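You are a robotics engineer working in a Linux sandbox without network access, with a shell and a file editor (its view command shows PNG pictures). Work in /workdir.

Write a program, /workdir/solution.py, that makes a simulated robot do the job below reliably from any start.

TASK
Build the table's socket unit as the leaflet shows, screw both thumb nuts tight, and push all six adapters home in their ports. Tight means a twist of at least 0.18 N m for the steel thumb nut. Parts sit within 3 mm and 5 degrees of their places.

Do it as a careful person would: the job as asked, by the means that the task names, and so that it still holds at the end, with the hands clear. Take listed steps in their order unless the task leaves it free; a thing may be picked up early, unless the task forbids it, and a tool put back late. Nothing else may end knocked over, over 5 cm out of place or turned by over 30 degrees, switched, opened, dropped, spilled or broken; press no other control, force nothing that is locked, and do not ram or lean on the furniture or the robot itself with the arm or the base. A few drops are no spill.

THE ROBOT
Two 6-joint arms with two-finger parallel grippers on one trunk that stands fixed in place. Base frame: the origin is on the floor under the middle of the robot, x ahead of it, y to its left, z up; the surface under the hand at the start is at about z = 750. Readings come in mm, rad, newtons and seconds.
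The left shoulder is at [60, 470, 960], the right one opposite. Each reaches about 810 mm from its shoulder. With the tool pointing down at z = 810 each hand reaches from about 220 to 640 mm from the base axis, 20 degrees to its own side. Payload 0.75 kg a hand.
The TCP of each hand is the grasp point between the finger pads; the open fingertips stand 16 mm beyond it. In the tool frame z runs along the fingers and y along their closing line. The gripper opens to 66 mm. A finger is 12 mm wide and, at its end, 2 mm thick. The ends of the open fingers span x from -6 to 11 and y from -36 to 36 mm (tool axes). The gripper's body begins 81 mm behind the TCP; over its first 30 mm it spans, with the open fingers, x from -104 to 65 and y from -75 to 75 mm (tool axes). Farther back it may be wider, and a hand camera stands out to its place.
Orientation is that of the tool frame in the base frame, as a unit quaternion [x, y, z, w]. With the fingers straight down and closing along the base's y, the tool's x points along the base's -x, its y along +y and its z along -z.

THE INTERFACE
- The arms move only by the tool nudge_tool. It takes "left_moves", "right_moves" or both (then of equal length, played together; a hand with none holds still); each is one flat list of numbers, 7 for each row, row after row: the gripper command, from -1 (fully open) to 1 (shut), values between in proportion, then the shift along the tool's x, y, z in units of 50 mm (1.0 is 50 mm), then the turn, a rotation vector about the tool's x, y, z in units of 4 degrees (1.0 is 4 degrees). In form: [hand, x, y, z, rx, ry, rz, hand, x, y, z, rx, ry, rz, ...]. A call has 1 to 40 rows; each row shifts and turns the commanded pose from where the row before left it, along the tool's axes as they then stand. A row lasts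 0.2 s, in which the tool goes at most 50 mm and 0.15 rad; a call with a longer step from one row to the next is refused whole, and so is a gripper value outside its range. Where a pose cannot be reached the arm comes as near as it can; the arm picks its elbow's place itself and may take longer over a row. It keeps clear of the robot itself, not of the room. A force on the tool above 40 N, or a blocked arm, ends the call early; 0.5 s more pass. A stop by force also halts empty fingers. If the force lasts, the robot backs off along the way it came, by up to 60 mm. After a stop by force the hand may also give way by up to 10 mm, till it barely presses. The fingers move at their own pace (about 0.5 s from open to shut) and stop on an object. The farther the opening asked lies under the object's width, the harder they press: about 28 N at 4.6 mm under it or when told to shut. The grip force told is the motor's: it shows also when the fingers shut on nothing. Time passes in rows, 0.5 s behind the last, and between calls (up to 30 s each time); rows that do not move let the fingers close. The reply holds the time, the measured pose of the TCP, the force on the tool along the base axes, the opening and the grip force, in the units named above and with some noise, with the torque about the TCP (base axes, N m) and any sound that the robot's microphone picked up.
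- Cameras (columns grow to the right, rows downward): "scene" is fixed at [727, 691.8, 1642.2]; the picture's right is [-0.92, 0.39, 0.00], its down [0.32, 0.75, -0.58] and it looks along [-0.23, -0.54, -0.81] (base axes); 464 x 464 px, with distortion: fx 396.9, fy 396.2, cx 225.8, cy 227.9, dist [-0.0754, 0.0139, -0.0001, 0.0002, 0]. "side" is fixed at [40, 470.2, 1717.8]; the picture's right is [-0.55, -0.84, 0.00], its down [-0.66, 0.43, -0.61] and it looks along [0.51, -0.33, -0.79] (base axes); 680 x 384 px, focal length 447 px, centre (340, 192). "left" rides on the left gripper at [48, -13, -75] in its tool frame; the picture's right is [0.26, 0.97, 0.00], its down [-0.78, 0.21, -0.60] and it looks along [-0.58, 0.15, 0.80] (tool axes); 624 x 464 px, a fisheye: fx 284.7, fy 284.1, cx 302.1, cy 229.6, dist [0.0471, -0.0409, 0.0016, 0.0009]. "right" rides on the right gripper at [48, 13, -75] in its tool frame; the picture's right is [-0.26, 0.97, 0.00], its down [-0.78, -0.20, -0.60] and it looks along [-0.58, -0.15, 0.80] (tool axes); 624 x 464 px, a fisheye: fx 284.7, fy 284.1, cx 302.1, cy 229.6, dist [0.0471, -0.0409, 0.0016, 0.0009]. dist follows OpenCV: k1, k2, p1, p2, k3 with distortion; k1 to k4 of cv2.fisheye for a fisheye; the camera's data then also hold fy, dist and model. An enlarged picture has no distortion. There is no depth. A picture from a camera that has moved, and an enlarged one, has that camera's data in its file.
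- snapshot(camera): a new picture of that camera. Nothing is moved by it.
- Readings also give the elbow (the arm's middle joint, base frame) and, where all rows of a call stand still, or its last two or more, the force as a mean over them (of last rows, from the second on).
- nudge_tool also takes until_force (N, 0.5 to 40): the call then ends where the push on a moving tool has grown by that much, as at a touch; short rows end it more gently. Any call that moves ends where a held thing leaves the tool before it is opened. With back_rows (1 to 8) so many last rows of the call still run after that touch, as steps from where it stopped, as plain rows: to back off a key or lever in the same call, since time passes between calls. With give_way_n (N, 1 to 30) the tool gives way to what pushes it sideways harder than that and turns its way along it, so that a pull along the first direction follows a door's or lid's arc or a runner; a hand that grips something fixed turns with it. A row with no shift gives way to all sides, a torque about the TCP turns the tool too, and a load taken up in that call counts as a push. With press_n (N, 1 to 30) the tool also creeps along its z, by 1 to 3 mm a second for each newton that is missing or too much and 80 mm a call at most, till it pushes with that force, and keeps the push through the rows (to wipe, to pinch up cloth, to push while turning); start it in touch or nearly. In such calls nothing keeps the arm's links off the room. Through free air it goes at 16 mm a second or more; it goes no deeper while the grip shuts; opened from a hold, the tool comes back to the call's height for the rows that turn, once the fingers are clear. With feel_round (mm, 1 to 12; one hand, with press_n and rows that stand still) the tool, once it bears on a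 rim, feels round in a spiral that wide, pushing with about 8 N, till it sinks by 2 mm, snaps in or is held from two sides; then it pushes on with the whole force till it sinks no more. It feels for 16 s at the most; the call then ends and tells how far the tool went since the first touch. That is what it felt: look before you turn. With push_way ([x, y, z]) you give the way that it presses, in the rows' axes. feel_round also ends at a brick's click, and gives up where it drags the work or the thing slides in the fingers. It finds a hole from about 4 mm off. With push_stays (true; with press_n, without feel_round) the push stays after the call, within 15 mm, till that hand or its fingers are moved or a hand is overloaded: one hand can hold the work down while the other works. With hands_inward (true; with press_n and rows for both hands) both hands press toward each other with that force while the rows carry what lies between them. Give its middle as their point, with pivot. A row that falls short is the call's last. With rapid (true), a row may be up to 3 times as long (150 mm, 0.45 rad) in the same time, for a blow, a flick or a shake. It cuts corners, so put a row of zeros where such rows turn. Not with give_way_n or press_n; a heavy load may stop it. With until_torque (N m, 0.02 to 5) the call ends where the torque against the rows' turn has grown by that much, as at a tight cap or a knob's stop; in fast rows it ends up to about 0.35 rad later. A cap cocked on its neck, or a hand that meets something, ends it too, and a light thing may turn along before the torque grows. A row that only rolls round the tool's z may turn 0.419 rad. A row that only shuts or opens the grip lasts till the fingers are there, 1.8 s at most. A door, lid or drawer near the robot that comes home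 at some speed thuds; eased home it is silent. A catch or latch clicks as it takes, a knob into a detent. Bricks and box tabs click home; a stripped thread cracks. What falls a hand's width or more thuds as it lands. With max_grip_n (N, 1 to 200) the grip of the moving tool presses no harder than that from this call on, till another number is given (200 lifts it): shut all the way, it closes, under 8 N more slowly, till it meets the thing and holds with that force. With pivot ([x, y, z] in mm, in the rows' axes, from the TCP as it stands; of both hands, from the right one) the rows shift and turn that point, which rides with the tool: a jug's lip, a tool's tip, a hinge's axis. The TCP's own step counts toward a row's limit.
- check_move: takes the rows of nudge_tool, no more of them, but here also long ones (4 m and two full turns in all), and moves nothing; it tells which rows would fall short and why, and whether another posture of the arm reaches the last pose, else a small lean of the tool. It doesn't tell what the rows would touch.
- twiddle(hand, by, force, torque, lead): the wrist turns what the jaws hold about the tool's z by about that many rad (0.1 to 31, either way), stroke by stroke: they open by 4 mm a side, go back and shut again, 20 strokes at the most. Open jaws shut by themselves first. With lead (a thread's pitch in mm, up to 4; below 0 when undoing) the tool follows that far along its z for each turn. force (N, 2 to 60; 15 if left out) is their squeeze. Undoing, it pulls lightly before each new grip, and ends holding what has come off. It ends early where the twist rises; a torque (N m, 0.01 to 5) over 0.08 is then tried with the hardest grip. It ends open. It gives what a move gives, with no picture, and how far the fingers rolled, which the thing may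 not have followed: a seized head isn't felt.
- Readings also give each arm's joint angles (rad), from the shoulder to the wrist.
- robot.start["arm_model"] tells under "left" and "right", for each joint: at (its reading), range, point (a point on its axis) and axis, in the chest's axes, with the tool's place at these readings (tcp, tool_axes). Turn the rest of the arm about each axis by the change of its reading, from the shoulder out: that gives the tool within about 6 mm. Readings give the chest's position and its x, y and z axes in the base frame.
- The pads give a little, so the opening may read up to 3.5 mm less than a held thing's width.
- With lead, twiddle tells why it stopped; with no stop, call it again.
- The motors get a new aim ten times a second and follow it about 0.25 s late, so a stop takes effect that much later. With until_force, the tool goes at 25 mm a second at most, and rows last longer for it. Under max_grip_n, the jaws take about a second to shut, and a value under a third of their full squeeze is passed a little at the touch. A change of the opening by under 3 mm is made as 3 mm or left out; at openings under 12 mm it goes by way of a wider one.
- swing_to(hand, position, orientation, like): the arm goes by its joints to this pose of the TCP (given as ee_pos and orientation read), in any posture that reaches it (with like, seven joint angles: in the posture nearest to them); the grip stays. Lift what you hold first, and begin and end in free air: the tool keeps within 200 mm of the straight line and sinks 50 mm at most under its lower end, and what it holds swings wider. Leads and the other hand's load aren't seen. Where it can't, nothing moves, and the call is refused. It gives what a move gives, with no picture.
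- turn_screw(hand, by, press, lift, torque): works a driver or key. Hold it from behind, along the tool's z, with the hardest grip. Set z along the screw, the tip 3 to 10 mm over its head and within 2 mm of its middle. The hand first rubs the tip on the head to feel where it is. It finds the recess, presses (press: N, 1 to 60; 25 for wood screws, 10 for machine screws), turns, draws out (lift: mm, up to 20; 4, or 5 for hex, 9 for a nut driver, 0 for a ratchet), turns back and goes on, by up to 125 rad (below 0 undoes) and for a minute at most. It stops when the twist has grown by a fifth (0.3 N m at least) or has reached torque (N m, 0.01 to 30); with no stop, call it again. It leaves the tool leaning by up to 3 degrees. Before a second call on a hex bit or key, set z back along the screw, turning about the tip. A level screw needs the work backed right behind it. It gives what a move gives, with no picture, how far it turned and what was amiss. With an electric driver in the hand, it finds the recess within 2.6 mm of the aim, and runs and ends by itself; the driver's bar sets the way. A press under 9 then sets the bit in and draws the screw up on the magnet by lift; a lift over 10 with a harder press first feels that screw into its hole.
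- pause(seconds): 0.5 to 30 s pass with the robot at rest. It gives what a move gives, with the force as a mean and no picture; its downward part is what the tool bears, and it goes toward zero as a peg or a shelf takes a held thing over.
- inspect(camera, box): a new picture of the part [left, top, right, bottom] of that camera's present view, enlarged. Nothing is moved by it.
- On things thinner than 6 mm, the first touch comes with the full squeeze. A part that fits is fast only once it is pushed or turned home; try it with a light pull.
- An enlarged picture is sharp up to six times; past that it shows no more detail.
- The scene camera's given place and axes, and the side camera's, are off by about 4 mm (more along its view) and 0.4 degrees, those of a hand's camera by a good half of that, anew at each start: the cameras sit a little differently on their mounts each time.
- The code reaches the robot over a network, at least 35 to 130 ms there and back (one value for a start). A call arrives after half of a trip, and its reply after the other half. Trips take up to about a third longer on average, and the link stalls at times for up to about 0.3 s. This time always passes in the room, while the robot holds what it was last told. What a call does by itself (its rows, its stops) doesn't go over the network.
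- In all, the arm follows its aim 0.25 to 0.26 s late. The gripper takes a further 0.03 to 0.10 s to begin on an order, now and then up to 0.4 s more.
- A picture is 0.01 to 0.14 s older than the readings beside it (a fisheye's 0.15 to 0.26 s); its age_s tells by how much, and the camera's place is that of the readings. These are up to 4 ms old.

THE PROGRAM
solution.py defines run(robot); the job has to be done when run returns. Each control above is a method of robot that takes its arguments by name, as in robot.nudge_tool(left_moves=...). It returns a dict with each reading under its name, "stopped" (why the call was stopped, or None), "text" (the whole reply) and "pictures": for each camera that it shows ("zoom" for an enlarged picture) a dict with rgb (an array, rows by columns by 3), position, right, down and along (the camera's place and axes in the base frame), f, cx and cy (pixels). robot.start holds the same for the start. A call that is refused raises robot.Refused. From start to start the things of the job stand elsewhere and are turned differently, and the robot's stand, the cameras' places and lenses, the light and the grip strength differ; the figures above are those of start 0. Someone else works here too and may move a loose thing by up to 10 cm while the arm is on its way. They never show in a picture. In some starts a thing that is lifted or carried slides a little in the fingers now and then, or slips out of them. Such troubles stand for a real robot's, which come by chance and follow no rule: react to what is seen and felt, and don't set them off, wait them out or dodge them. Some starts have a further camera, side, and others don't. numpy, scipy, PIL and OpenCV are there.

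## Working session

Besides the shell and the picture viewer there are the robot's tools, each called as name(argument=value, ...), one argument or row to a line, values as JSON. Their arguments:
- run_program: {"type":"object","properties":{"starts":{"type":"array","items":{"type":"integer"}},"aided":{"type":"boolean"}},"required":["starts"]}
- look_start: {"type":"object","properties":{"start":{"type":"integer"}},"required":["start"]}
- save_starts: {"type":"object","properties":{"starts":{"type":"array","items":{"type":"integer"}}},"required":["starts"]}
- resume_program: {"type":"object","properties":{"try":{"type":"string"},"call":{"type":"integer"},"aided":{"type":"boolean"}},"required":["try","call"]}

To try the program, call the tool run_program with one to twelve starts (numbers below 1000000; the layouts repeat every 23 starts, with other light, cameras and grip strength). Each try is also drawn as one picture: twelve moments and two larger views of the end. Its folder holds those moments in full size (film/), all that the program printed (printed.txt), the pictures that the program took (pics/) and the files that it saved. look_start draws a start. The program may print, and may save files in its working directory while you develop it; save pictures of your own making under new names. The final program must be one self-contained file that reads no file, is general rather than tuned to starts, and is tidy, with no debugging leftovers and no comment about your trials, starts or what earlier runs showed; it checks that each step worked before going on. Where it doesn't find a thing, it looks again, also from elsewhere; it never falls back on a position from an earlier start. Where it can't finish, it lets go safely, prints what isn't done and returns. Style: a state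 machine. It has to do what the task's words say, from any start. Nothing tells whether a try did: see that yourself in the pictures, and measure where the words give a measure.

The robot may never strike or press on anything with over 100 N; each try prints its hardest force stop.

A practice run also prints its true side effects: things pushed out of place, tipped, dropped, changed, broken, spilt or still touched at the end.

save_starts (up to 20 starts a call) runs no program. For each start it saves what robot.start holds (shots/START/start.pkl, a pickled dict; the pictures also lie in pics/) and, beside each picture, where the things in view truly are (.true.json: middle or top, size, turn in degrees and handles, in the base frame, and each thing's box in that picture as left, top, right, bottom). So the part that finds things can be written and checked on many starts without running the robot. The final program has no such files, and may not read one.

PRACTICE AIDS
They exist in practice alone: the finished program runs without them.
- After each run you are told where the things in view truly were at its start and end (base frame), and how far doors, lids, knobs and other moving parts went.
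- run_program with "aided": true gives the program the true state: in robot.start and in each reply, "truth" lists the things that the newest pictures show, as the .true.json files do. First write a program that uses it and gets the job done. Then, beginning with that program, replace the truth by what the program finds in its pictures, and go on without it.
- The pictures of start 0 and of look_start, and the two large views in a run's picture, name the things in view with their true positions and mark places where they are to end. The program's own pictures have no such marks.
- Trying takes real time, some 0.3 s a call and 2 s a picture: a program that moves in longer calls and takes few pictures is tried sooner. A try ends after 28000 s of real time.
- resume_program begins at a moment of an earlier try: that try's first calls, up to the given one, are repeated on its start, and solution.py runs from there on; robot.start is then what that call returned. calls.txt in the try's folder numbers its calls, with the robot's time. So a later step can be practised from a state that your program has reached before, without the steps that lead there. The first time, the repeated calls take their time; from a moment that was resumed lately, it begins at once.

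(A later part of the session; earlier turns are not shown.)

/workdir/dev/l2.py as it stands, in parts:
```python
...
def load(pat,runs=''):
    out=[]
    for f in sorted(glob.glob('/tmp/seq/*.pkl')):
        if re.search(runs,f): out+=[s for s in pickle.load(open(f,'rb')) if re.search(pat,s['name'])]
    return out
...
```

```bash
cd /workdir && cat src/80_hands.py
```

```text
# ---------------------------------------------------------------- taking parts, laying them down, fitting them in

EMPTY, PAD_GIVE, POOR_HOLD = 3.0, 1.2, 9.0
HAND_TURNS = [hand_pointing(rad(yaw), rad(tilt)) @ turn(X, rad(lean)) for yaw in range(0, 360, 15)
              for tilt in range(-60, 61, 10) for lean in range(-45, 46, 15) if np.cos(rad(tilt)) * np.cos(rad(lean)) > 0.49]


def entry_height(part):
    """How high above its seat a part is when it first can bear on a rim."""
    if part.kind == "plug":
        return PLUGS[part.colour].tip
    return {"module": RIM - BAY_FLOOR, "hood": STUD_TOP - ROOF_TOP + HOOD_ROOF, "nut": STUD_TOP - ROOF_TOP}[part.kind]


def planning_height(part):
    """How high above its seat the fingers need to bring a part."""
    return {"module": 2.5, "hood": 0.0, "nut": 6.0, "plug": 0.0}[part.kind]


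def held_crosswise(part, grasp, opening):
    """Whether the opening tells that the fingers hold a plug by its other pair of sides."""
    if part.kind != "plug" or grasp.width not in PLUGS[part.colour][:2]:
        return False
    other = sum(PLUGS[part.colour][:2]) - grasp.width
    return abs(opening + PAD_GIVE - other) < min(abs(opening + PAD_GIVE - grasp.width) - 0.6, 1.0)


class Hands(Lookout):
    """What the hands can do with a part."""

    def take(self, step):
        part, arm, grasp, rig = step.part, step.arm, step.grasp, self.rig
        twist = inverse(part.pose) @ step.source
        play, _ = finger_room(self.obstacles(part), own_obstacle(part, part.pose), step.source @ grasp.pose, grasp.width)
        opening = min(grasp.width + 2 * play, FULL_OPENING)
        arm.set_grip(opening)
        self.travel(arm, step.source @ grasp.pose @ shift(z=-HOVER))
        if not self.look_again(arm, part):
            part.lose(part.centre)
            raise Trouble(f"the {part.name} isn't where it was")
        if not still_possible(arm, grasp, part.pose @ twist, self.obstacles(part), own_obstacle(part, part.pose)):
            raise Trouble(f"the {part.name} needs another grasp")
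        part.failed_grasps.append(grasp)
        if not self.reach_round(arm, part.pose @ twist @ grasp.pose, (opening - grasp.width) / 2):
            raise Trouble(f"the fingers didn't get round the {part.name}")
        rig.set_opening(arm, 0)
        if not -4.0 < arm.opening - grasp.width < 6.0 + 25 * norm(rotvec(twist)):
            rig.set_opening(arm, min(opening, arm.opening + 8) if part.kind == "hood" else opening)
            raise Trouble(f"the fingers missed the {part.name}")
        guesses = [inverse(arm.tool) @ pose for pose in (part.pose @ twist, part.pose)]
        for hold in guesses:
            hold[1, 3] -= apply(hold @ grasp.pose, (0, 0, PAD))[1]
        arm.load, arm.grasp, part.in_housing = part, grasp, None
        part.fast = part.dropped = False
        arm.load_in_view = arm.first_in_view = inverse(arm.mount) @ guesses[0]
        shut = arm.tool
        for height, speed in ((16, 8), (LIFT, 20)):
            rig.glide(arm, moved(shut, (0, 0, height)), speed, free=False)
            self.check_hold(arm)
        if held_crosswise(part, grasp, arm.opening):
            arm.grasp = Grasp(inverse(QUARTER_TURN) @ grasp.pose, arm.opening + PAD_GIVE, grasp.cost)
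            guesses = [hold @ QUARTER_TURN for hold in guesses]
            arm.load_in_view = arm.first_in_view = inverse(arm.mount) @ guesses[0]
        self.look_at_load(arm, others=[inverse(arm.mount) @ hold for hold in guesses[1:] if norm(rotvec(twist)) > 0.01])
        part.failed_grasps.pop()

    def reach_round(self, arm, tool, play):
        """Brings the open fingers round a part, lining them up first if they have little play. Tells if they got there."""
        self.rig.glide(arm, tool @ shift(z=-22), 30)
        for distance in (20, 18.5):
            if abs((inverse(tool) @ arm.tool)[1, 3]) > 0.3 * play:
                self.rig.glide(arm, tool @ shift(z=-distance), 3)
        for distance, speed in ((7, 10), (0, 6)):
            self.rig.glide(arm, tool @ shift(z=-distance), speed)
        return (inverse(tool) @ arm.tool)[2, 3] > -6

    def check_hold(self, arm):
        """Makes sure that the fingers still hold their part, if only by a thinner piece of it."""
        if arm.opening < EMPTY:
            part = arm.load
            part.lose(apply(arm.tool @ self.hold(arm), part.middle))
            arm.load, part.dropped = None, True
            raise Trouble(f"the {part.name} has left the fingers")
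        if arm.opening < arm.grasp.width - 5:
            arm.grasp = Grasp(arm.grasp.pose, arm.opening + PAD_GIVE, arm.grasp.cost + POOR_HOLD)

    def look_at_load(self, arm, others=()):
        """Finds out how the part lies in the fingers."""
        self.check_hold(arm)
        part, arm.load_seen = arm.load, False
        for size in (1.25, 1.9):
            corners = part.middle + size * (part.corners - part.middle)
            support = self.fit_load(self.rig.picture(arm, apply(arm.tool @ self.hold(arm), corners)), others).support
            arm.load_seen |= support > 0.4
            if support > 0.6:
                break

    def held_grasp(self, arm):
        """The grasp as it has turned out; it is the poorer, the more the part has slid."""
        pose, planned = inverse(self.hold(arm)), arm.grasp
        slid = norm(apply(pose, (0, 0, PAD)) - apply(planned.pose, (0, 0, PAD)))
        askew = angle_between(pose[:3, 1], planned.pose[:3, 1])
        return Grasp(pose, planned.width, planned.cost + (slid / 2.5) ** 2 + (askew / rad(1.5)) ** 2)

    def let_go(self, arm, pose):
        """Opens the fingers and backs the hand away from a part that stays in this pose."""
        part, rig = arm.load, self.rig
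        tool = pose @ inverse(self.hold(arm))
        play, _ = finger_room(self.obstacles(part), Obstacles([], table=False), tool, arm.grasp.width, True)
        rig.sync(arm)
        rig.set_opening(arm, arm.opening + 1 + 2 * (max(play, 6.0) if part.kind == "hood" else play))
        arm.load, part.pose = None, pose
        self.back_off(arm)

    def back_off(self, arm):
        self.rig.glide(arm, moved(arm.tool @ shift(z=-20), (0, 0, 2)), 10, free=False)
        self.rig.glide(arm, moved(arm.tool @ shift(z=20 - HOVER), (0, 0, 5)), 20, rest=1, free=False)

    def withdraw(self, arm):
        """Lifts a hand that is low among the things: an empty one along its fingers, a laden one straight up."""
        if arm.load is not None:
            self.check_hold(arm)
            height = apply(arm.tool @ self.hold(arm), arm.load.corners)[:, 2].min() - TABLE_Z
            if height < 70:
                self.rig.glide(arm, moved(arm.tool, (0, 0, max(70 - height, 15))), 10, rest=1, free=False)
            self.look_at_load(arm)
        elif self.obstacles().gaps(arm.tool, hand_balls(arm.opening))[0] < 15:
            self.back_off(arm)
        if self.surveyed:
            self.housing_may_have_slid(0.7, 2.0)

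    def put_away(self, arm):
        """Leaves the held part on a free spot of the table, as nearly on a face as the hand can, to be found anew."""
        part, hold = arm.load, self.hold(arm)
        points = {tuple(np.round(apply(spot, part.middle)[:2])) for spot in self.spots(part)}
        poses = np.array([part.resting(turned @ frame(hold[:3, :3]), x, y, 0.0, TABLE_Z + drop)
                          for turned in HAND_TURNS for x, y in points for drop in (0, 6)])
        tools, drops = poses @ inverse(hold), np.tile((0, 0.3), len(poses) // 2)
        upright = np.clip(poses[:, 2, 2], -1, 1)
        askew = np.abs(np.arcsin(upright)) if part.kind == "plug" else np.arccos(upright)
        room = arm.room_left(ways_in_and_out(tools)).min(1)
        costs = np.where(room > 0, 2 * askew + np.abs(tools[:, 2, 1]) + 0.5 * np.exp(-np.abs(room) / 0.1) + drops, np.inf)
        index = first_clear(shift(z=3) @ tools, costs, self.obstacles(), self.balls(arm), 2.0)
        if index is None:
            raise Trouble(f"there is nowhere to put the {part.name}", 4)
        self.lay_down(arm, poses[index])
        part.lose(part.centre)

    def lay_down(self, arm, spot):
        self.travel(arm, self.tool_over(arm, spot, LIFT))
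        self.look_at_load(arm)
        tool = self.tool_over(arm, spot, 0)
        self.rig.glide(arm, moved(tool, (0, 0, 10)), 15, free=False)
        self.check_hold(arm)
        self.rig.press(arm, moved(tool, (0, 0, -3)), 4, apply(spot, arm.load.middle), 6)
        self.let_go(arm, moved(spot, (arm.tool[:3, 3] - tool[:3, 3]) * (1, 1, 0)))

    def tool_over(self, arm, seat, height):
        return moved(seat, (0, 0, height)) @ inverse(self.hold(arm))

    def offset(self, arm, seat):
        """Where the held part is against its seat: how far beside it, and how high above it."""
        x, y, z = (inverse(seat) @ arm.tool @ self.hold(arm))[:3, 3]
        return np.hypot(x, y), z

    def sight_seat(self, arm, own_seat):
        """Where a seat lies as the camera sees it from here."""
        self.look_at_load(arm)
        housing = self.fit_housing(self.rig.picture(arm, apply(self.housing, HOUSING_CORNERS)))
        return (self.housing if housing is None else housing) @ own_seat

    def push(self, arm, seat, height, newtons):
        """Pushes the held part down toward a height over its seat; returns the height that it has got to."""
        self.rig.press(arm, self.tool_over(arm, seat, height), newtons, seat[:3, 3])
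        self.check_hold(arm)
        return self.offset(arm, seat)[1]

    def sink(self, arm, seat, newtons):
        """Pushes the held part down for as long as it gives way; returns the height that it has got to."""
        height = self.offset(arm, seat)[1]
        for _ in range(8):
            before, height = height, self.push(arm, seat, max(height - 3, 0), newtons)
            if before - height < 0.8 or before < 3 or self.rig.snapped():
                break
        return height

    def feel(self, arm, seat):
        self.rig.feel(arm, 3 if arm.load.kind == "module" else 9, 3)
        self.check_hold(arm)
        arm.first_in_view = arm.load_in_view
        return self.offset(arm, seat)

    def aim_for(self, arm, seat):
        """A module that is held by one end is aimed toward that end: on a rim at the other, it would swing in the fingers."""
        lever = apply(seat @ inverse(self.hold(arm)), (0, 0, PAD)) - seat[:3, 3]
        return moved(seat, np.clip(0.08 * lever, -1, 1) * (1, 1, 0)) if arm.load.kind == "module" else seat

    def start_in(self, arm, own_seat):
        """Gets the held part past the rim of its place. Returns the seat's pose in the room."""
        part, rig = arm.load, self.rig
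        entry, seat = entry_height(part), self.housing @ own_seat
        self.travel(arm, self.tool_over(arm, seat, LIFT + 3))
        self.look_at_load(arm)
        for attempt in range(4):
            if attempt:
                rig.glide(arm, moved(arm.tool, (0, 0, max(entry + 8 - self.offset(arm, seat)[1], 5))), 8, free=False)
                self.housing_may_have_slid(0.3, 1.0)
            self.check_hold(arm)
            rig.glide(arm, self.tool_over(arm, seat, entry + 20), 15)
            rig.glide(arm, self.tool_over(arm, seat, entry + 13), 6, rest=1)
            seat = self.sight_seat(arm, own_seat)
            goal = moved(seat, (0, 0, planning_height(part)))
            if not still_possible(arm, self.held_grasp(arm), goal, self.obstacles(), own_obstacle(part, goal), True):
                raise Trouble(f"the {part.name} has shifted in the fingers")
            aim = self.aim_for(arm, seat)
            for height in (9, 6, 3):
                rig.glide(arm, self.tool_over(arm, aim, entry + height), 4)
            rig.glide(arm, self.tool_over(arm, aim, entry - 1), 3, free=False)
            for newtons in (3, 6, 9) if part.kind == "plug" else (3,):
                if self.push(arm, aim, entry - 2, newtons) < entry - 4 and self.offset(arm, seat)[0] < 4:
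                    return seat
            if self.offset(arm, seat)[0] < 2.2 + 0.5 * attempt:
                beside, height = self.feel(arm, seat)
                if height < entry - 4 and beside < 4.5:
                    return seat
        raise Trouble(f"the {part.name} doesn't go in")

    def insert(self, arm, own_seat):
        """Fits the held part into a seat and lets go of it. Tells whether it snapped in.

        Each try makes the hold count as a poorer one, so that a part that won't go in is taken anew."""
        part, rig = arm.load, self.rig
        rig.sounds.clear()
        arm.grasp = arm.grasp._replace(cost=arm.grasp.cost + POOR_HOLD / 2)
        seat = self.start_in(arm, own_seat)
        if part.kind == "plug":
            for newtons in (10, 15, 20, 25, 30):
                if rig.snapped():
                    self.push(arm, seat, self.offset(arm, seat)[1] - 1, min(newtons, 24))
                    break
                if self.sink(arm, seat, newtons) < -5:
                    break
        else:
            for _ in range(4):
                if self.sink(arm, seat, 4) < planning_height(part) + 3.5 or self.feel(arm, seat)[0] > 4.5:
                    break
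        snapped = part.kind == "plug" and rig.snapped()
        self.housing_may_have_slid(0.3, 1.0)
        seat = self.sight_seat(arm, own_seat)
        beside, height = self.offset(arm, seat)
        lean = angle_between((arm.tool @ self.hold(arm))[:3, 2], Z)
        deep_enough = entry_height(part) - 3.5 if part.kind == "plug" else planning_height(part) + 4.5
        hold_lost = part.kind == "plug" and not arm.load_seen
        if not snapped and (hold_lost or beside > 4.5 or height > deep_enough or lean > rad(9)):
            raise Trouble(f"the {part.name} doesn't go all the way in")
        part.in_housing = own_seat @ shift(z=max(height, 0) if part.kind in ("nut", "plug") and not snapped else 0)
        self.let_go(arm, self.housing @ part.in_housing)
        return snapped

    def is_in_place(self, arm, part):
        """Looks whether a part stands in its seat. A loose nut or plug may be part of the way in: notes how far."""
        self.housing_may_have_slid(0.2, 0.7)
        housing = self.fit_housing(self.rig.picture(arm, apply(self.housing, HOUSING_CORNERS)))
        own_seat = shift(z=part.seats[0][2, 3] - part.in_housing[2, 3]) @ part.in_housing
        seat = (self.housing if housing is None else housing) @ own_seat
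        most = entry_height(part) if part.kind in ("nut", "plug") and not part.fast else 6.0 * (part.kind == "nut")
        corners = part.middle + (1 + 6 / part.radius) * (part.corners - part.middle)
        height = self.height_in_seat(self.rig.picture(arm, apply(seat, np.r_[corners, corners + most * Z])), part, seat, most)
        if height is None:
            return False
        part.in_housing = own_seat @ shift(z=max(height, 0))
        part.pose = self.housing @ part.in_housing
        return True

    def height_in_seat(self, picture, part, seat, most):
        """How high, up to most, a part stands in a seat; None if it fits better elsewhere, or not at all."""
        solids, middle = self.solids(part), apply(seat, part.middle)
        doubt = spread(shift(*middle), 0.4 if part.kind == "hood" else 1.5, (1.0, 1.0, 1.5))
        fits = [fit_shape(picture, part.seated_shape, moved(seat, height * Z), doubt, solids)
                for height in np.arange(0, most + 1, 3)]
        best = max(fits, key=lambda fit: fit.support - 0.004 * (fit.pose[2, 3] - seat[2, 3]))
        if part.kind in ("module", "plug"):
            free = self.fit_part(picture, part, [best.pose], 6, 4.0)
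            best = free if free.support > best.support + 0.08 else best
        miss = apply(best.pose, part.middle) - middle
        too_dark = part.tone == "white" and picture.colours(picture.pixels(body_points(part, best.pose))[None]).mean() < 0.45
        astray = norm(miss[:2]) > 4.5 or not -5 < miss[2] < most + 5 or best.pose[2, 2] < np.cos(rad(8))
        if best.support < 0.52 or too_dark or astray or lacks_port(picture, part, best.pose, solids):
            return None
        return min(miss[2], most)

    def find_in_seat(self, part):
        """Looks whether a missing part that was last seen by its seat has dropped into it.

        A plug that was found standing in its port counts as being in it."""
        seat, last_seen = self.housing @ part.seats[0], part.last_seen
        if part.pose is None and last_seen is not None and norm((last_seen - seat[:3, 3])[:2]) < 40:
            part.pose, part.in_housing = seat, part.seats[0]
            if not self.is_in_place(self.go_near(part), part):
                part.pose = part.in_housing = None
        elif part.pose is not None and part.kind == "plug" and part.in_housing is None:
            if norm(part.pose[:2, 3] - seat[:2, 3]) < 5 and part.pose[2, 2] > np.cos(rad(8)):
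                part.pose, part.in_housing = seat, part.seats[0]

    def press_home(self, plug):
        """Pushes on the top of a plug that stands in its port, with shut fingers. Tells whether it snapped in."""
        rig, top = self.rig, PLUGS[plug.colour].height
        tools = np.array([shift(z=top) @ hand_pointing(rad(yaw), rad(tilt)) @ shift(z=-16)
                          for yaw in range(0, 360, 15) for tilt in range(0, 41, 5)])
        home = self.housing @ shift(*plug.in_housing[:2, 3], plug.seats[0][2, 3])
        arm, tool = self.best_tool(home @ tools, hand_balls(0), self.obstacles(plug))
        arm.set_grip(0)
        self.travel(arm, moved(tool, (0, 0, LIFT)))
        housing = self.fit_housing(rig.picture(arm, apply(self.housing, HOUSING_CORNERS)))
        if housing is not None:
            tool = housing @ inverse(self.housing) @ tool
        height = plug.pose[2, 3] - home[2, 3]
        for rise, speed in ((15, 20), (8, 6), (4, 4)):
            rig.glide(arm, moved(tool, (0, 0, height + rise)), speed)
        rig.sounds.clear()
        for newtons in (3, 8, 14, 20, 25, 30, 33):
            last = rig.snapped()
            stopped = rig.press(arm, moved(tool, (0, 0, max(height - 2, 0))), newtons, apply(tool, (0, 0, 16)))
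            height = arm.tool[2, 3] - tool[2, 3]
            if stopped or last or height < -4:
                break
        rig.sync(arm)
        rig.glide(arm, moved(arm.tool, (0, 0, LIFT)), 15, rest=1, free=False)
        self.housing_may_have_slid(0.3, 1.0)
        return arm, rig.snapped()

    def best_tool(self, tools, balls, obstacles):
        """The arm and the one of the tool poses that is most upright, well within reach and clear."""
        rooms = np.array([arm.room_left(ways_in_and_out(tools)).min(1) for arm in self.arms])
        costs = np.where(rooms > 0, 10 * (1 + tools[:, 2, 2]) + np.exp(-np.abs(rooms) / 0.1), np.inf)
        index = first_clear(tools, costs.min(0), obstacles, balls, 2.0)
        if index is None:
            raise Trouble("no hand can get there")
        return self.arms[costs[:, index].argmin()], tools[index]
```

```bash
cd /workdir && cat src/55_things.py
```

```text
# ---------------------------------------------------------------- the parts, and ways to hold them

PAD = 10.0
QUARTER_TURN, HALF_TURN = turn(Z, np.pi / 2), turn(Z, np.pi)
UPRIGHT, ON_FRONT, ON_BACK = np.eye(4), turn(X, np.pi / 2), turn(X, -np.pi / 2)
ON_LEFT, ON_RIGHT, UPSIDE_DOWN = turn(Y, np.pi / 2), turn(Y, -np.pi / 2), turn(X, np.pi)
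USUAL, LEANING, FALLEN, WEDGED = range(4)
Grasp = namedtuple("Grasp", "pose width cost")
Grasp.__doc__ = "The tool's pose in a part's axes, the width between the fingers, and how poor a hold it is."


def pinch(point, yaw, tilt):
    """The tool with its pads on a point of a part."""
    return shift(*point) @ hand_pointing(rad(yaw), rad(tilt)) @ shift(z=-PAD)


def endwise_grasps(height, faces, beyond, step):
    """By the top and the foot, for a part that lies on one of these faces. beyond is the pads' height over its middle."""
    return [Grasp(shift(z=height / 2) @ inverse(face) @ pinch((0, 0, beyond), yaw, tilt), height, 3 + (tilt / 45) ** 2)
            for face, yaw, tilt in itertools.product(faces, (0, 180), range(-50, 51, step))]


def module_grasps(colour):
    """By the body; or, where room or reach is short, by the near end of the head."""
    grasps = endwise_grasps(MODULE_TOP, (ON_FRONT, ON_BACK), 8.0, 10)
    grasps += endwise_grasps(MODULE_TOP, (ON_LEFT, ON_RIGHT), MODULE_WIDTH[colour] / 2 - 12, 10)
    for yaw, tilt in itertools.product((0, 90, 180, 270), range(-180, 180, 5)):
        lengthwise, cost = yaw % 180 == 0, (min(abs(tilt), 65) / 45) ** 2
        width, length = (MODULE_DEPTH, MODULE_WIDTH[colour])[::1 if lengthwise else -1]
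        grasps.append(Grasp(pinch((0, 0, 25.5), yaw, tilt), width, cost))
        if 30 <= abs(tilt) <= 65:
            near = -np.sign(tilt) * (length / 2 - 11.5) * apply(turn(Z, rad(yaw)), X)
            head = HEAD_DEPTH if lengthwise else width - 4
            grasps.append(Grasp(pinch(near + (0, 0, 33 + 6 * np.cos(rad(tilt)) + 4 * np.sin(rad(abs(tilt)))), yaw, tilt), head, cost + 2))
    return grasps


def plug_grasps(colour):
    """Those from which the hand's camera sees the plug end on cost more. Shallow ones suit a plug that lies."""
    width, depth, height, _ = PLUGS[colour]
    grasps = []
    for yaw, tilt, part in itertools.product((0, 90, 180, 270), range(-130, 131, 5), (0.5, 0.72)):
        thin, pose = yaw % 180 == 0, pinch((0, 0, part * height), yaw, tilt)
        end_on = np.exp(-((tilt + 30) / 25) ** 2)
        cost = (min(abs(tilt), 65) / 55) ** 2 + 0.3 * (part > 0.6) + 0.2 * (not thin) + 1.2 * end_on
        across, beyond = (depth, width / 2 - 11) if thin else (width, depth / 2 - 10)
        if abs(tilt) <= 65 or beyond > 0:
            grasps.append(Grasp(pose, across, cost))
        if part == 0.5 and abs(tilt) >= 30 and beyond < 0:
            way = unit(pose[:3, 2] * (1, 1, 0))
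            grasps.append(Grasp(moved(pose, beyond * way), across, cost + 1))
    return grasps + endwise_grasps(height, (ON_FRONT, ON_BACK) * (colour in CHARGERS), 7.5, 5)


def nut_grasps():
    tilts = [0] + [side * tilt for tilt in (15, 30, 40, 48, 55, 90, 125, 135, 145) for side in (-1, 1)]
    return [Grasp(pinch((0, 0, 11 if abs(tilt) <= 90 else 6.3), yaw, tilt), 2 * NUT_RADIUS, (min(abs(tilt), 60) / 40) ** 2)
            for yaw, tilt in itertools.product(range(0, 360, 15), tilts)]


def hood_grasps():
    """Across both sides, or by one rim with a finger in a window."""
    rim, grasps = HOOD_Y - HOOD_RIM / 2, []
    for yaw, tilt in itertools.product((0, 180), range(-55, 56, 5)):
        grasps.append(Grasp(pinch((0, 0, 12), yaw, tilt), 2 * HOOD_Y, (tilt / 45) ** 2))
        for x, y in itertools.product((BAYS[colour] for colour in ("white", "red", "blue", "green", "yellow")), (-rim, rim)):
            grasps.append(Grasp(pinch((x, y, 15), yaw, tilt), HOOD_RIM, 2.5 + (tilt / 45) ** 2 + (x / 60) ** 2))
    return grasps


class Thing:
    """Something on the table, made of boxes. Its pose is None till it is found."""

    def __init__(self, shape, more_boxes=()):
        self.shape = shape
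        self.boxes = shape.boxes + [np.array(box, float) for box in more_boxes]
        self.corners = np.concatenate([box_corners(low, high) for low, high in self.boxes])
        self.middle = (shape.boxes[0][0] + shape.boxes[-1][1]) / 2
        self.radius = np.linalg.norm(self.corners - self.middle, axis=1).max()
        self.pose = None

    @property
    def centre(self):
        return apply(self.pose, self.middle)

    def placed_boxes(self):
        return [(self.pose, low, high) for low, high in self.boxes]

    def solids(self):
        return [planes_in(self.pose, planes) for planes in self.shape.solids]


class Tray(Thing):
    """A tray with slots, given by the colours of the parts that belong in them."""

    def __init__(self, kind, blocks, pins, slots):
        shape = Shape(4.0)
        for low, high in blocks:
            shape.block(low, high, foot=False)
        super().__init__(shape.done(), [((x - 2.5, y - 2.5, 0), (x + 2.5, y + 2.5, 20)) for x, y in pins])
        self.kind, self.slots = kind, slots

    def place_under(self, parts):
        """Takes the pose that puts most of the parts in their slots, if two or more are.

        A plug that was taken to stand crosswise in its slot is set right."""
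        parts = [part for part in parts if part.kind == self.kind and part.colour in self.slots and part.pose[2, 2] > 0.9]
        slots = np.array([(*self.slots[part.colour], 0) for part in parts], float)
        places = np.array([(*part.pose[:2, 3], TABLE_Z) for part in parts])
        best = 1.0
        for i, j in itertools.combinations(range(len(parts)), 2):
            yaw = heading(places[j] - places[i]) - heading(slots[j] - slots[i])
            pose = shift(*(places[i] + places[j]) / 2) @ turn(Z, yaw) @ shift(*-(slots[i] + slots[j]) / 2)
            lined_up = np.array([abs(part.pose[:3, 0] @ pose[:3, 0]) > np.cos(rad(7)) for part in parts])
            score = (lined_up * np.maximum(0, 1 - (np.linalg.norm(apply(pose, slots) - places, axis=1) / 8) ** 2)).sum()
            if score > best:
                best, self.pose = score, pose
        for part, slot in zip(parts, slots):
            if self.pose is not None and self.kind == "plug" and norm((part.pose[:3, 3] - apply(self.pose, slot))[:2]) < 6:
                if abs(part.pose[:3, 0] @ self.pose[:3, 0]) < 0.3:
                    part.pose = part.pose @ QUARTER_TURN


PLUG_TRAY_TOP = 24.5


def all_trays():
    return [Tray("module", [((-45, -37, 0), (135, 213, 10))], [],
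                 {"white": (0, 0), "green": (95, 0), "yellow": (-5, 90), "red": (90, 90), "blue": (-15, 180),
                  "orange": (40, 180), "black": (95, 180)}),
            Tray("plug", [((-45, -112, 0), (135, -35, 8)), ((-45, -35, 0), (135, 135, PLUG_TRAY_TOP))], [(0, -80), (85, -80)],
                 {"blue": (0, 0), "orange": (0, 55), "green": (90, 55), "yellow": (90, 105)})]


class Part(Thing):
    """A thing to be built in. Its seats are given in the housing's axes; so is its pose once it sits in one."""

    def __init__(self, kind, colour, shape, grasps, seats):
        tips = []
        if kind == "plug":
            width, depth, _, tip = PLUGS[colour]
            tips = [((-0.35 * width, -0.2 * depth, -tip), (0.35 * width, 0.2 * depth, 0))]
        super().__init__(shape, tips)
        self.kind, self.colour, self.grasps, self.seats = kind, colour, grasps, seats
        self.name = f"{colour} {kind}"
        self.tone = "steel" if kind == "nut" else colour
        self.seated_shape = hood_shape(windows={}) if kind == "hood" else shape
        self.port_shape = module_shape(colour, body=False) if kind == "module" else None
        self.pieces = hood_pieces() if kind == "hood" else [] if kind == "nut" else shape.boxes
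        self.balls = np.concatenate([box_balls(np.eye(4), low, high, 7.0 if kind == "hood" else 4.0)
                                     for low, high in self.boxes])
        self.in_housing = self.last_seen = None
        self.sure = self.fast = self.done = self.dropped = False
        self.failed_grasps = []

    def lose(self, point):
        self.pose, self.in_housing, self.last_seen = None, None, point
        self.done = self.dropped = False

    def leans(self):
        """Whether it rests on none of its faces."""
        return self.kind != "nut" and np.abs(self.pose[2, :3]).max() < np.cos(rad(7))

    def resting(self, face, x, y, yaw, level=TABLE_Z):
        """The part's pose as it lies on one of its faces with its middle over a point."""
        pose = turn(Z, yaw) @ face @ shift(*-self.middle)
        return moved(pose, (x, y, level - apply(pose, self.corners)[:, 2].min()))

    def ways_of_lying(self, rank):
        """Poses over the room's origin: the usual ones, those that lean, those after a fall, or the wedged ones."""
        def turns(faces, span, level=TABLE_Z):
            return [self.resting(face, 0, 0, rad(yaw), level) for face in faces
                    for yaw in np.arange(0, span, min(12, 550 / self.radius))]

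        def tilted(axis, angles):
            return turns([turn(axis, rad(angle)) for angle in angles], 360)

        if rank == WEDGED and self.kind != "hood":
            return [pose for axis in (X, Y)[:1 if self.kind == "nut" else 2] for pose in tilted(axis, (22, 45, 68, 112, 140))]
        if self.kind == "hood":
            return turns([UPRIGHT], 360) if rank == USUAL else tilted(X, (-30, 30) * (rank == FALLEN))
        if self.kind == "nut":
            return {USUAL: turns([UPRIGHT], 1) + turns([ON_FRONT], 360), FALLEN: turns([UPSIDE_DOWN], 1)}.get(rank, [])
        flat, others = turns([ON_FRONT], 360), turns([ON_LEFT], 360) + turns([UPSIDE_DOWN], 180)
        if self.kind == "module":
            return {USUAL: turns([UPRIGHT], 180), FALLEN: flat + others}.get(rank, [])
        standing = turns([UPRIGHT], 180, TABLE_Z + PLUG_TRAY_TOP - PLUGS[self.colour].tip)
        if self.colour not in CHARGERS:
            return {USUAL: standing, FALLEN: flat + others}.get(rank, [])
        leans = [X * angle for angle in (-28, -12, 12, 28)] + [Y * angle for angle in (-60, -36, -14, 14, 36, 60)]
        if rank == LEANING:
            return turns([frame(rot(rad(lean))) @ ON_FRONT for lean in leans], 360)
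        return flat + standing if rank == USUAL else others

    def faces_to_lie_on(self, hold):
        """The faces on which the part can be laid down between two carries; hold is its pose in a hand, if it is in one."""
        up = self.pose[2, :3]
        if self.kind == "plug":
            return [ON_LEFT, ON_RIGHT] if abs(up[0] if hold is None else hold[1, 1]) > 0.7 else [ON_FRONT, ON_BACK]
        if self.kind == "hood" or up[2] > 0.6:
            return [UPRIGHT]
        if self.kind == "nut":
            return [UPRIGHT, ON_FRONT]
        if up[2] < -0.8:
            return [UPRIGHT, ON_LEFT, ON_RIGHT]
        return [UPRIGHT, max((ON_FRONT, ON_BACK, ON_LEFT, ON_RIGHT), key=lambda face: face[2, :3] @ up)]

    def turned(self, pose, axis, angle):
        """The pose turned about the part's middle, round an axis of the room."""
        middle = apply(pose, self.middle)
        return shift(*middle) @ turn(axis, angle) @ shift(*-middle) @ pose


def all_parts():
    """The parts in the leaflet's order."""
    def either_way(x, z):
        return [shift(x, 0, z), shift(x, 0, z) @ HALF_TURN]

    def any_way(x, z):
        return [shift(x, 0, z) @ turn(Z, rad(yaw)) for yaw in range(0, 360, 30)]

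    return ([Part("module", colour, module_shape(colour), module_grasps(colour), either_way(x, BAY_FLOOR))
             for colour, x in BAYS.items()]
            + [Part("hood", "grey", hood_shape(), hood_grasps(), [shift(z=ROOF_TOP - HOOD_TOP)])]
            + [Part("nut", place, nut_shape(), nut_grasps(), any_way(x, ROOF_TOP))
               for place, x in (("right", STUD_X), ("left", -STUD_X))]
            + [Part("plug", colour, plug_shape(colour), plug_grasps(colour), either_way(BAYS[colour], BAY_FLOOR + MODULE_TOP))
               for colour in PLUGS])
```

```bash
cd /workdir && cat src/70_bench.py
```

```text
# ---------------------------------------------------------------- what stands on the table, and moving among it

PARKED = np.array([0.2, -0.3, 1.75, 0.0, 1.5, 0.3])
HOUSING_BOXES = [((-162.4, -44.8, 0), (162.4, 44.8, 3.5)), ((-153.5, -26.2, 0), (153.5, 26.2, RIM))] + [
    ((x - half, -half, 0), (x + half, half, top))
    for x in (-STUD_X, STUD_X) for half, top in ((6.5, COLLAR_TOP), (3.0, STUD_TOP))]
HOUSING_CORNERS = box_corners((-162, -45, 0), (162, 45, RIM))
OWN_BODY = [(np.eye(4), (-300, -330, TABLE_Z), (125, 330, 1300)), (np.eye(4), (-300, -600, TABLE_Z), (180, 600, 835))]
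UNSURVEYED = (np.eye(4), (340, -600, TABLE_Z), (900, 600, TABLE_Z + 80))
LOW_THINGS = (np.eye(4), (200, -600, TABLE_Z), (900, 600, TABLE_Z + 38))
BACK_OF_TABLE = (np.eye(4), (660, -330, TABLE_Z), (900, 330, TABLE_Z + 350))
LEAFLET_BOXES = [(shift(y=150) @ turn(X, -rad(15)), (-195, 0, 0), (195, 20, 340)), (np.eye(4), (-195, 150, 0), (195, 345, 5))]


def not_sunk(picture, part, pose):
    """A small part that seems sunk into the table lies nearer to the camera than it looks."""
    sunk, middle = TABLE_Z - apply(pose, part.corners)[:, 2].min(), apply(pose, part.middle)
    if sunk < 0 or part.kind not in ("nut", "plug") or part.colour in CHARGERS:
        return pose
    return moved(pose, toward(middle, picture.pose[:3, 3], middle[2] + sunk) - middle)


class Trouble(Exception):
    """A step didn't work out and has to be thought over. Its weight tells how much patience it uses up."""

    def __init__(self, text, weight=1):
        super().__init__(text)
        self.weight = weight


class Bench:
    """Knows where things are, and takes the hands and cameras to them."""

    def __init__(self, robot):
        self.rig = Rig(robot)
        self.arms, self.calibration = self.rig.arms, self.rig.calibration
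        self.parts, self.trays = all_parts(), all_trays()
        self.housing_shape = housing_shape()
        self.fixtures = [BACK_OF_TABLE]
        self.surveyed, self.housing_seen = False, True

    @property
    def housing(self):
        return self.calibration.housing

    def part(self, colour, kind):
        return next(part for part in self.parts if (part.colour, part.kind) == (colour, kind))

    def lying(self, *skip):
        held = [arm.load for arm in self.arms]
        return [part for part in self.parts if part.pose is not None and part not in skip and part not in held]

    def fixed_boxes(self):
        return self.fixtures + OWN_BODY + [(self.housing, *box) for box in HOUSING_BOXES if self.housing is not None]

    def known(self, *skip):
        return self.lying(*skip) + [tray for tray in self.trays if tray.pose is not None and tray not in skip]

    def obstacles(self, *skip, more=()):
        boxes = [box for thing in self.known(*skip) for box in thing.placed_boxes()]
        return Obstacles([*self.fixed_boxes(), *boxes, *more] + [UNSURVEYED] * (not self.surveyed))

    def solids(self, *skip):
        """What can hide a part from a camera."""
        return box_solids(self.fixed_boxes(), -0.4) + [planes for thing in self.known(*skip) for planes in thing.solids()]

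    @staticmethod
    def hold(arm):
        """The pose of the held part in the tool's axes."""
        return arm.mount @ arm.load_in_view

    def balls(self, arm):
        balls = hand_balls(arm.opening)
        if arm.load is not None:
            own = arm.load.balls
            balls = np.r_[balls, np.c_[apply(self.hold(arm), own[:, :3]), own[:, 3]]]
        return balls

    def travel(self, arm, goal, rest=1):
        """Takes a hand to a pose, or to joint angles, once the other hand is out of the way."""
        for other in self.arms:
            if other is not arm and np.abs(other.joints - PARKED).max() > 0.2:
                self.swing(other, PARKED, 0)
        self.swing(arm, arm.joints_for(goal) if goal.shape == (4, 4) else goal, rest)

    def swing(self, arm, joints, rest):
        """Goes high over the table where it can. A hand that is hemmed in rises first."""
        if np.isnan(joints).any():
            raise Blocked("a pose is out of reach")
        for _ in range(3):
            for obstacles in (self.obstacles(more=[LOW_THINGS]), self.obstacles()):
                stops = route(arm, arm.joints, joints, obstacles, self.balls(arm))
                if stops is not None:
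                    self.rig.follow(arm, [q for a, b in zip(stops, stops[1:]) for q in self.rig.sweep(arm, a, b)], rest)
                    return
            self.rig.glide(arm, moved(arm.tool, (0, 0, 30)), 15)
        raise Blocked("no clear way was found")

    def spots(self, part, aside=False):
        """Poses in which a part can be laid down on the bare table, to be taken anew or to be out of the way."""
        obstacles, hood = self.obstacles(part), part.kind == "hood"
        places = np.array([shift(x, y, TABLE_Z + 8) for x in range(270, 421, 25) for y in range(-300, 301, 25)])
        reach = balls_filling((-45, -175, -8), (45, 175, 8), 8) if hood else np.array([(0, 0, 0, part.radius + 12)])
        obstacles.table = False
        gaps = obstacles.gaps(places, reach, 30)
        wishes = [(330, 90), (330, -90)] if hood else [(310, 0), (310, 90), (310, -90), (310, 220), (310, -220)]
        if aside:
            wishes = [(330, 130), (330, -130)] if hood else [(300, 300), (300, -300)]
        costs = [np.linalg.norm(places[:, :2, 3] - wish, axis=1) - 4 * gaps + 1e4 * (gaps < 0) for wish in wishes]
        points = {tuple(places[cost.argmin(), :2, 3]) for cost in costs if cost.min() < 5e3}
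        faces = part.faces_to_lie_on(next((self.hold(arm) for arm in self.arms if arm.load is part), None))
        yaws = (-90, 90) if hood else range(0, 360, 30)
        return [part.resting(face, x, y, rad(yaw)) for face in faces for x, y in sorted(points)
                for yaw in ((0,) if part.kind == "nut" and face is UPRIGHT else yaws)]

    def neighbours(self, part, pose, reach):
        """The loose parts that lie within reach of a part in this pose, the nearest first."""
        own = Obstacles([(pose, low, high) for low, high in part.boxes], table=False)
        gaps = {other: own.gaps(other.pose, other.balls, reach)[0] for other in self.lying(part) if other.in_housing is None}
        return sorted((other for other in gaps if gaps[other] < reach), key=gaps.get)

    def fit_housing(self, picture, least=0.6, widely=False):
        """Where the housing lies as this picture sees it; the calibration learns from that."""
        fit = self.fit_housing_at(picture, self.housing, picture.housing_doubt)
        if fit.support < 0.88:
            afresh = self.fit_afresh(picture, widely)
            if afresh.support > max(fit.support + 0.08, 0.8):
                fit = afresh
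                if self.surveyed:
                    self.housing_may_have_slid(10.0, 30.0)
        self.housing_seen = fit.support >= least and fit.count >= 40
        if not self.housing_seen:
            return None
        seen = inverse(picture.pose) @ fit.pose
        self.learn_housing(picture, fit)
        return picture.pose @ seen

    def fit_housing_at(self, picture, guess, doubt):
        solids = self.load_solids(picture)
        for part in self.lying():
            pose = part.pose if part.in_housing is None else guess @ part.in_housing
            solids += [planes_in(pose, planes) for planes in part.shape.solids]
        return fit_shape(picture, self.housing_shape, guess, doubt, solids)

    def fit_afresh(self, picture, widely=False):
        """Fits the housing by its row of labels; widely, also by its outline, anywhere near where it was."""
        fits = [self.fit_housing_at(picture, guess, spread(guess, (5, 5, 4), (8, 8, 25))) for guess in label_rows(picture, TABLE_Z)]
        if widely:
            view = Overhead(picture, apply(self.housing, (0, 0, LABEL_Z)), 240, 1.6, self.load_solids(picture))
            poses = [self.housing @ turn(Z, rad(angle)) for angle in np.arange(-12, 13, 1.0)]
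            fits += [self.fit_housing_at(picture, guess, spread(guess, (0.7, 0.7, 1.0), 2.0))
                     for _, guess in view.search(housing_shape(bays=False), poses, 40, 4)]
        return max([NO_FIT] + [fit for fit in fits if fit.count > 110], key=lambda fit: fit.support)

    def housing_may_have_slid(self, degrees, mm):
        self.calibration.restart(self.housing, degrees, mm)

    def learn_housing(self, picture, fit):
        self.calibration.add(picture, fit)
        for part in self.parts:
            if part.in_housing is not None:
                part.pose = self.housing @ part.in_housing

    def fit_part(self, picture, part, poses, reach, degrees=(1.0, 1.0, 4.0), depth=3.0, most=3, fine=False):
        """The best fit of a part that lies within reach of one of the poses, which share their middle."""
        solids, middle = self.solids(part), apply(poses[0], part.middle)
        view = Overhead(picture, middle, 1.6 * part.radius + reach, part.radius / (80 if fine else 36), solids)
        fits = [NO_FIT._replace(pose=poses[0])]
        for _, pose in view.search(part.shape, poses, reach, most):
            middle = apply(pose, part.middle)
            ray = np.r_[0, 0, 0, depth * unit(middle - picture.pose[:3, 3])]
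            doubt = spread(shift(*middle), degrees, 0.03 * part.radius) + np.outer(ray, ray)
            fits.append(fit_shape(picture, part.shape, pose, doubt, solids, tries=16))
        return max(fits, key=lambda fit: fit.support)

    def fit_askew(self, picture, part, level_fit):
        """Lets a fit tilt and rise, as a part does that fell onto something. That has to make it much better."""
        best = fit = level_fit
        for _ in range(3):
            ray = np.r_[0, 0, 0, 8 * unit(apply(fit.pose, part.middle) - picture.pose[:3, 3])]
            doubt = spread(fit.pose @ shift(*part.middle), (6.0, 3.0, 1.0) if part.kind == "hood" else 8.0, 2.5)
            fit = fit_shape(picture, part.shape, fit.pose, doubt + np.outer(ray, ray), self.solids(part))
            if fit.support > max(best.support, level_fit.support + 0.06) and fit.count > 0.7 * level_fit.count:
                best = fit
        return best

    def fit_heights(self, picture, part, level_fit):
        """Tries a plug a little higher or lower, at the distance where it was: a low view hardly tells the two apart."""
        ray, step = unit(part.centre - picture.pose[:3, 3]), apply(level_fit.pose, part.middle) - part.centre
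        guess = moved(part.pose, step - (step @ ray) * ray)
        doubt, solids = spread(guess @ shift(*part.middle), (1.0, 1.0, 3.0), 1.5), self.solids(part)
        fits = [fit_shape(picture, part.shape, moved(guess, rise * Z), doubt, solids) for rise in (0, -2.5, 2.5, -5, 5)]
        best = max(fits, key=lambda fit: fit.support)
        return best if best.support > level_fit.support + 0.02 else level_fit

    def look_again(self, arm, part):
        """Fits a part near where it was, from where the hand is. Tells whether it is there."""
        angles, good, least = ((0, -2, 2), 0.82, 0.72) if part.kind == "hood" else ((0, -10, 10), 0.65, 0.5)
        poses, best = [part.turned(part.pose, Z, rad(angle)) for angle in angles], NO_FIT
        for reach in (14, 35):
            corners = part.middle + (1 + reach / part.radius) * (part.corners - part.middle)
            picture = self.rig.picture(arm, apply(part.pose, corners))
            fit = self.fit_part(picture, part, poses, reach)
            if part.kind == "plug" and 0.45 < fit.support < 0.88:
                fit = self.fit_heights(picture, part, fit)
            if part.dropped and 0.45 < fit.support < 0.88:
                fit = self.fit_askew(picture, part, fit)
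            if fit.support > best.support + 0.08 and (reach < 20 or fit.support > good):
                best = fit
            if best.support > good:
                break
        if best.support > least:
            spin = rotvec(inverse(part.pose) @ best.pose)[2] if part.kind == "nut" else 0.0
            part.pose = not_sunk(picture, part, best.pose @ turn(Z, -spin))
        return best.support > least

    def fit_load(self, picture, others=()):
        """Fits the held part: at first as if it had hardly moved in the fingers, at last as if it had slid or swung.

        A fit that strays from the hold as it was taken has to be the better by a handicap."""
        arm, part, solids = picture.arm, picture.arm.load, self.solids()
        pads, latest = picture.pose @ inverse(arm.mount) @ shift(z=PAD), picture.pose @ arm.load_in_view
        taken = [picture.pose @ guess for guess in (arm.first_in_view, *others)]
        ribs_show = part.kind == "hood" and latest[2, 3] > TABLE_Z + 35
        near = [latest] * (arm.load_in_view is not arm.first_in_view) + [latest @ shift(x=mm) for mm in (-6, -3, 3, 6) if ribs_show]
        ways = [way - (way @ pads[:3, 1]) * pads[:3, 1] for way in (-Z, pads[:3, 2])]
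        slid, swung = ([moved(pads @ turn(Y, rad(angle)) @ inverse(pads) @ latest, step) for angle in angles
                        for step in (0 * Z, *(mm * way for way in ways for mm in (6, 13)))]
                       for angles in ((0, -15, 15, -30, 30), (-45, 45, -60, 60, -75, 75, -90, 90) * (part.kind == "plug")))
        tight, loose = spread(pads, (0.7, 2.0, 0.7), (1.5, 0.8, 1.5)), spread(pads, (3.0, 12.0, 3.0), (4.0, 1.0, 4.0))
        caution = 0.08 if part.kind == "plug" and part.colour not in CHARGERS else 0.01
        score, best, strayed = -1.0, NO_FIT, False
        for guesses, doubt, handicap, enough in ((taken, tight, 0.0, 1.0), (near, tight, caution, 0.72),
                                                 ([latest], loose, caution + 0.1, 0.62), (slid, loose / 3, caution + 0.2, 0.4),
                                                 (swung, loose / 3, caution + 0.25, 0.0)):
            for guess in guesses:
                fit = fit_shape(picture, part.shape, guess, doubt, solids, widest=90)
                if fit.support - handicap > score and fit.count >= 0.6 * best.count:
                    score, best, strayed = fit.support - handicap, fit, guess is not taken[0] and guess is not latest or doubt is not tight
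            if score > enough:
                break
        if best.support > 0.45:
            arm.load_in_view = inverse(picture.pose) @ best.pose
            if strayed:
                arm.first_in_view = arm.load_in_view
        return best

    @staticmethod
    def load_solids(picture):
        arm = picture.arm
        return [] if arm.load is None else [planes_in(picture.pose @ arm.load_in_view, planes) for planes in arm.load.shape.solids]
```

```bash
cd /workdir && python3 - <<'E'
import json,glob
for n in range(23):
    seen={}
    for f in glob.glob(f'shots/{n}/**/*.true.json',recursive=True):
        d=json.load(open(f))
        items=d if isinstance(d,list) else d.get('things',d)
        for t in items:
            if 'nut' in t.get('name',''):
                seen[t['name']]=t
    print(n,[(k,[round(x) for x in v.get('middle',v.get('top'))],v.get('size')) for k,v in seen.items()])
E
```

```text
Traceback (most recent call last):
  File "<stdin>", line 10, in <module>
TypeError: 'NoneType' object is not iterable
```

```bash
cd /workdir && ls runs | tail -14; cd dev; python3 lg.py 041_start130 0 420 | grep -i nut | head -40
```

```text
040_start216
040_start217
041_start130
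041_start131
041_start132
041_start133
041_start134
041_start135
041_start136
041_start137
041_start138
041_start139
041_start140
041_start141
82.6 #21 right nut sup 0.64 n 58 moved [-8.9 -13.5 13.1] [5 126.1 123.9]
82.6 #21 right nut sup 0.49 n 73 moved [0.2 9.1 -3.0] [-0.1 -0.1 0.2]
82.6 #22 right nut sup 0.76 n 64 moved [-9.0 -13.2 15.7] [4.6 127 123.4]
82.6 identify steel [691.1 159.8] -> ['right nut' array([680. 155. 765]) 92 '']
82.6 view left [574 194 1070] missing ['left nut' 'blue plug' 'green plug' 'yellow plug' 'orange plug']
94.3 #25 left nut sup 0.67 n 50 moved [-14.7 -13.6 14.8] [70.8 66.9 67]
94.3 #25 left nut sup 0.49 n 72 moved [-6.6 -5.9 -0.9] [-0.2 0.2 -0.1]
94.3 #26 left nut sup 0.53 n 54 moved [20.4 23.2 12.4] [72.2 -64.7 -64.5]
94.3 #26 left nut sup 0.48 n 65 moved [9.5 22.0 0.8] [-0.2 0.2 -0.1]
94.3 view left [627 559 1050] missing ['left nut' 'blue plug' 'green plug' 'yellow plug' 'orange plug']
105.7 #32 left nut sup 0.83 n 67 moved [3.7 1.8 0.9] [0.2 0.4 -0.6]
105.7 identify steel [657.9 -383.1] -> ['left nut' array([658. -380. 759]) 0 '']
125.8 near right nut
125.8 #38 right nut sup 0.75 n 42 moved [10.0 -17.2 11.5] [10.9 121.8 122.1]
125.8 identify steel [689.4 152.4] -> ['right nut' array([696. 145. 762]) 90 '']
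146.1 near left nut
146.1 #46 left nut sup 0.76 n 90 moved [-0.6 -0.2 0.1] [0.1 0.6 -0.7]
146.1 identify steel [662.5 -381.3] -> ['left nut' array([658. -380. 758]) 1 '']
```

```bash
cd /workdir && python3 - <<'E'
import json,glob
for n in range(23):
    seen={}
    for f in glob.glob(f'shots/{n}/**/*.true.json',recursive=True):
        d=json.load(open(f))
        items=d if isinstance(d,list) else d.get('things',d)
        for t in items:
            if 'nut' in t.get('name',''):
                seen[t['name']]=t
    print(n,[{k:v for k,v in t.items() if k not in('box','name')} for t in seen.values()])
E
grep -h "identify steel" runs/04[01]_start*/log.txt runs/038_start*/log.txt | grep -v None | awk '{print $0}' | grep -E " (8[0-9]|9[0-9]) ''" | head -20
```

```text
0 [{'centre': [420.0, -290.0, 766.0], 'size': [26.0, 26.0, 16.0], 'yaw': -90.0, 'tilt': 0, 'foot_top_z': [758.0, 774.0]}]
1 [{'centre': [420.0, -440.0, 766.0], 'size': [26.0, 26.0, 16.0], 'yaw': -90.0, 'tilt': 0, 'foot_top_z': [758.0, 774.0]}]
2 [{'centre': [407.0, -255.0, 766.0], 'size': [26.0, 26.0, 16.0], 'yaw': -88.0, 'tilt': 0, 'foot_top_z': [758.0, 774.0]}]
3 [{'centre': [423.0, -342.0, 766.0], 'size': [26.0, 26.0, 16.0], 'yaw': -91.0, 'tilt': 0, 'foot_top_z': [758.0, 774.0]}]
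4 [{'centre': [470.0, -440.0, 766.0], 'size': [26.0, 26.0, 16.0], 'yaw': -90.0, 'tilt': 0, 'foot_top_z': [758.0, 774.0]}]
5 [{'centre': [418.0, -340.0, 766.0], 'size': [26.0, 26.0, 16.0], 'yaw': -95.0, 'tilt': 0, 'foot_top_z': [758.0, 774.0]}]
6 [{'centre': [427.0, -360.0, 766.0], 'size': [26.0, 26.0, 16.0], 'yaw': -86.0, 'tilt': 0, 'foot_top_z': [758.0, 774.0]}]
7 [{'centre': [420.0, -340.0, 766.0], 'size': [26.0, 26.0, 16.0], 'yaw': -90.0, 'tilt': 0, 'foot_top_z': [758.0, 774.0]}]
8 [{'centre': [403.0, -336.0, 766.0], 'size': [26.0, 26.0, 16.0], 'yaw': -86.0, 'tilt': 0, 'foot_top_z': [758.0, 774.0]}]
9 [{'centre': [415.0, -449.0, 766.0], 'size': [26.0, 26.0, 16.0], 'yaw': -90.0, 'tilt': 0, 'foot_top_z': [758.0, 774.0]}]
10 [{'centre': [415.0, -342.0, 766.0], 'size': [26.0, 26.0, 16.0], 'yaw': -92.0, 'tilt': 0, 'foot_top_z': [758.0, 774.0]}]
11 [{'centre': [410.0, -336.0, 766.0], 'size': [26.0, 26.0, 16.0], 'yaw': -84.0, 'tilt': 0, 'foot_top_z': [758.0, 774.0]}]
12 [{'centre': [420.0, -240.0, 766.0], 'size': [26.0, 26.0, 16.0], 'yaw': -90.0, 'tilt': 0, 'foot_top_z': [758.0, 774.0]}]
13 [{'centre': [420.0, -340.0, 766.0], 'size': [26.0, 26.0, 16.0], 'yaw': -90.0, 'tilt': 0, 'foot_top_z': [758.0, 774.0]}]
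14 [{'centre': [470.0, -240.0, 766.0], 'size': [26.0, 26.0, 16.0], 'yaw': -90.0, 'tilt': 0, 'foot_top_z': [758.0, 774.0]}]
15 [{'centre': [420.0, -390.0, 766.0], 'size': [26.0, 26.0, 16.0], 'yaw': -90.0, 'tilt': 0, 'foot_top_z': [758.0, 774.0]}]
16 [{'centre': [420.0, -340.0, 766.0], 'size': [26.0, 26.0, 16.0], 'yaw': -90.0, 'tilt': 0, 'foot_top_z': [758.0, 774.0]}]
17 [{'centre': [420.0, -340.0, 766.0], 'size': [26.0, 26.0, 16.0], 'yaw': -90.0, 'tilt': 0, 'foot_top_z': [758.0, 774.0]}]
18 [{'centre': [420.0, -340.0, 766.0], 'size': [26.0, 26.0, 16.0], 'yaw': -90.0, 'tilt': 0, 'foot_top_z': [758.0, 774.0]}]
19 [{'centre': [420.0, -340.0, 766.0], 'size': [26.0, 26.0, 16.0], 'yaw': -90.0, 'tilt': 0, 'foot_top_z': [758.0, 774.0]}]
20 [{'centre': [422.0, -385.0, 766.0], 'size': [26.0, 26.0, 16.0], 'yaw': -91.0, 'tilt': 0, 'foot_top_z': [758.0, 774.0]}]
21 [{'centre': [420.0, -340.0, 766.0], 'size': [26.0, 26.0, 16.0], 'yaw': -90.0, 'tilt': 0, 'foot_top_z': [758.0, 774.0]}]
22 [{'centre': [420.0, -340.0, 766.0], 'size': [26.0, 26.0, 16.0], 'yaw': -90.0, 'tilt': 0, 'foot_top_z': [758.0, 774.0]}]
```

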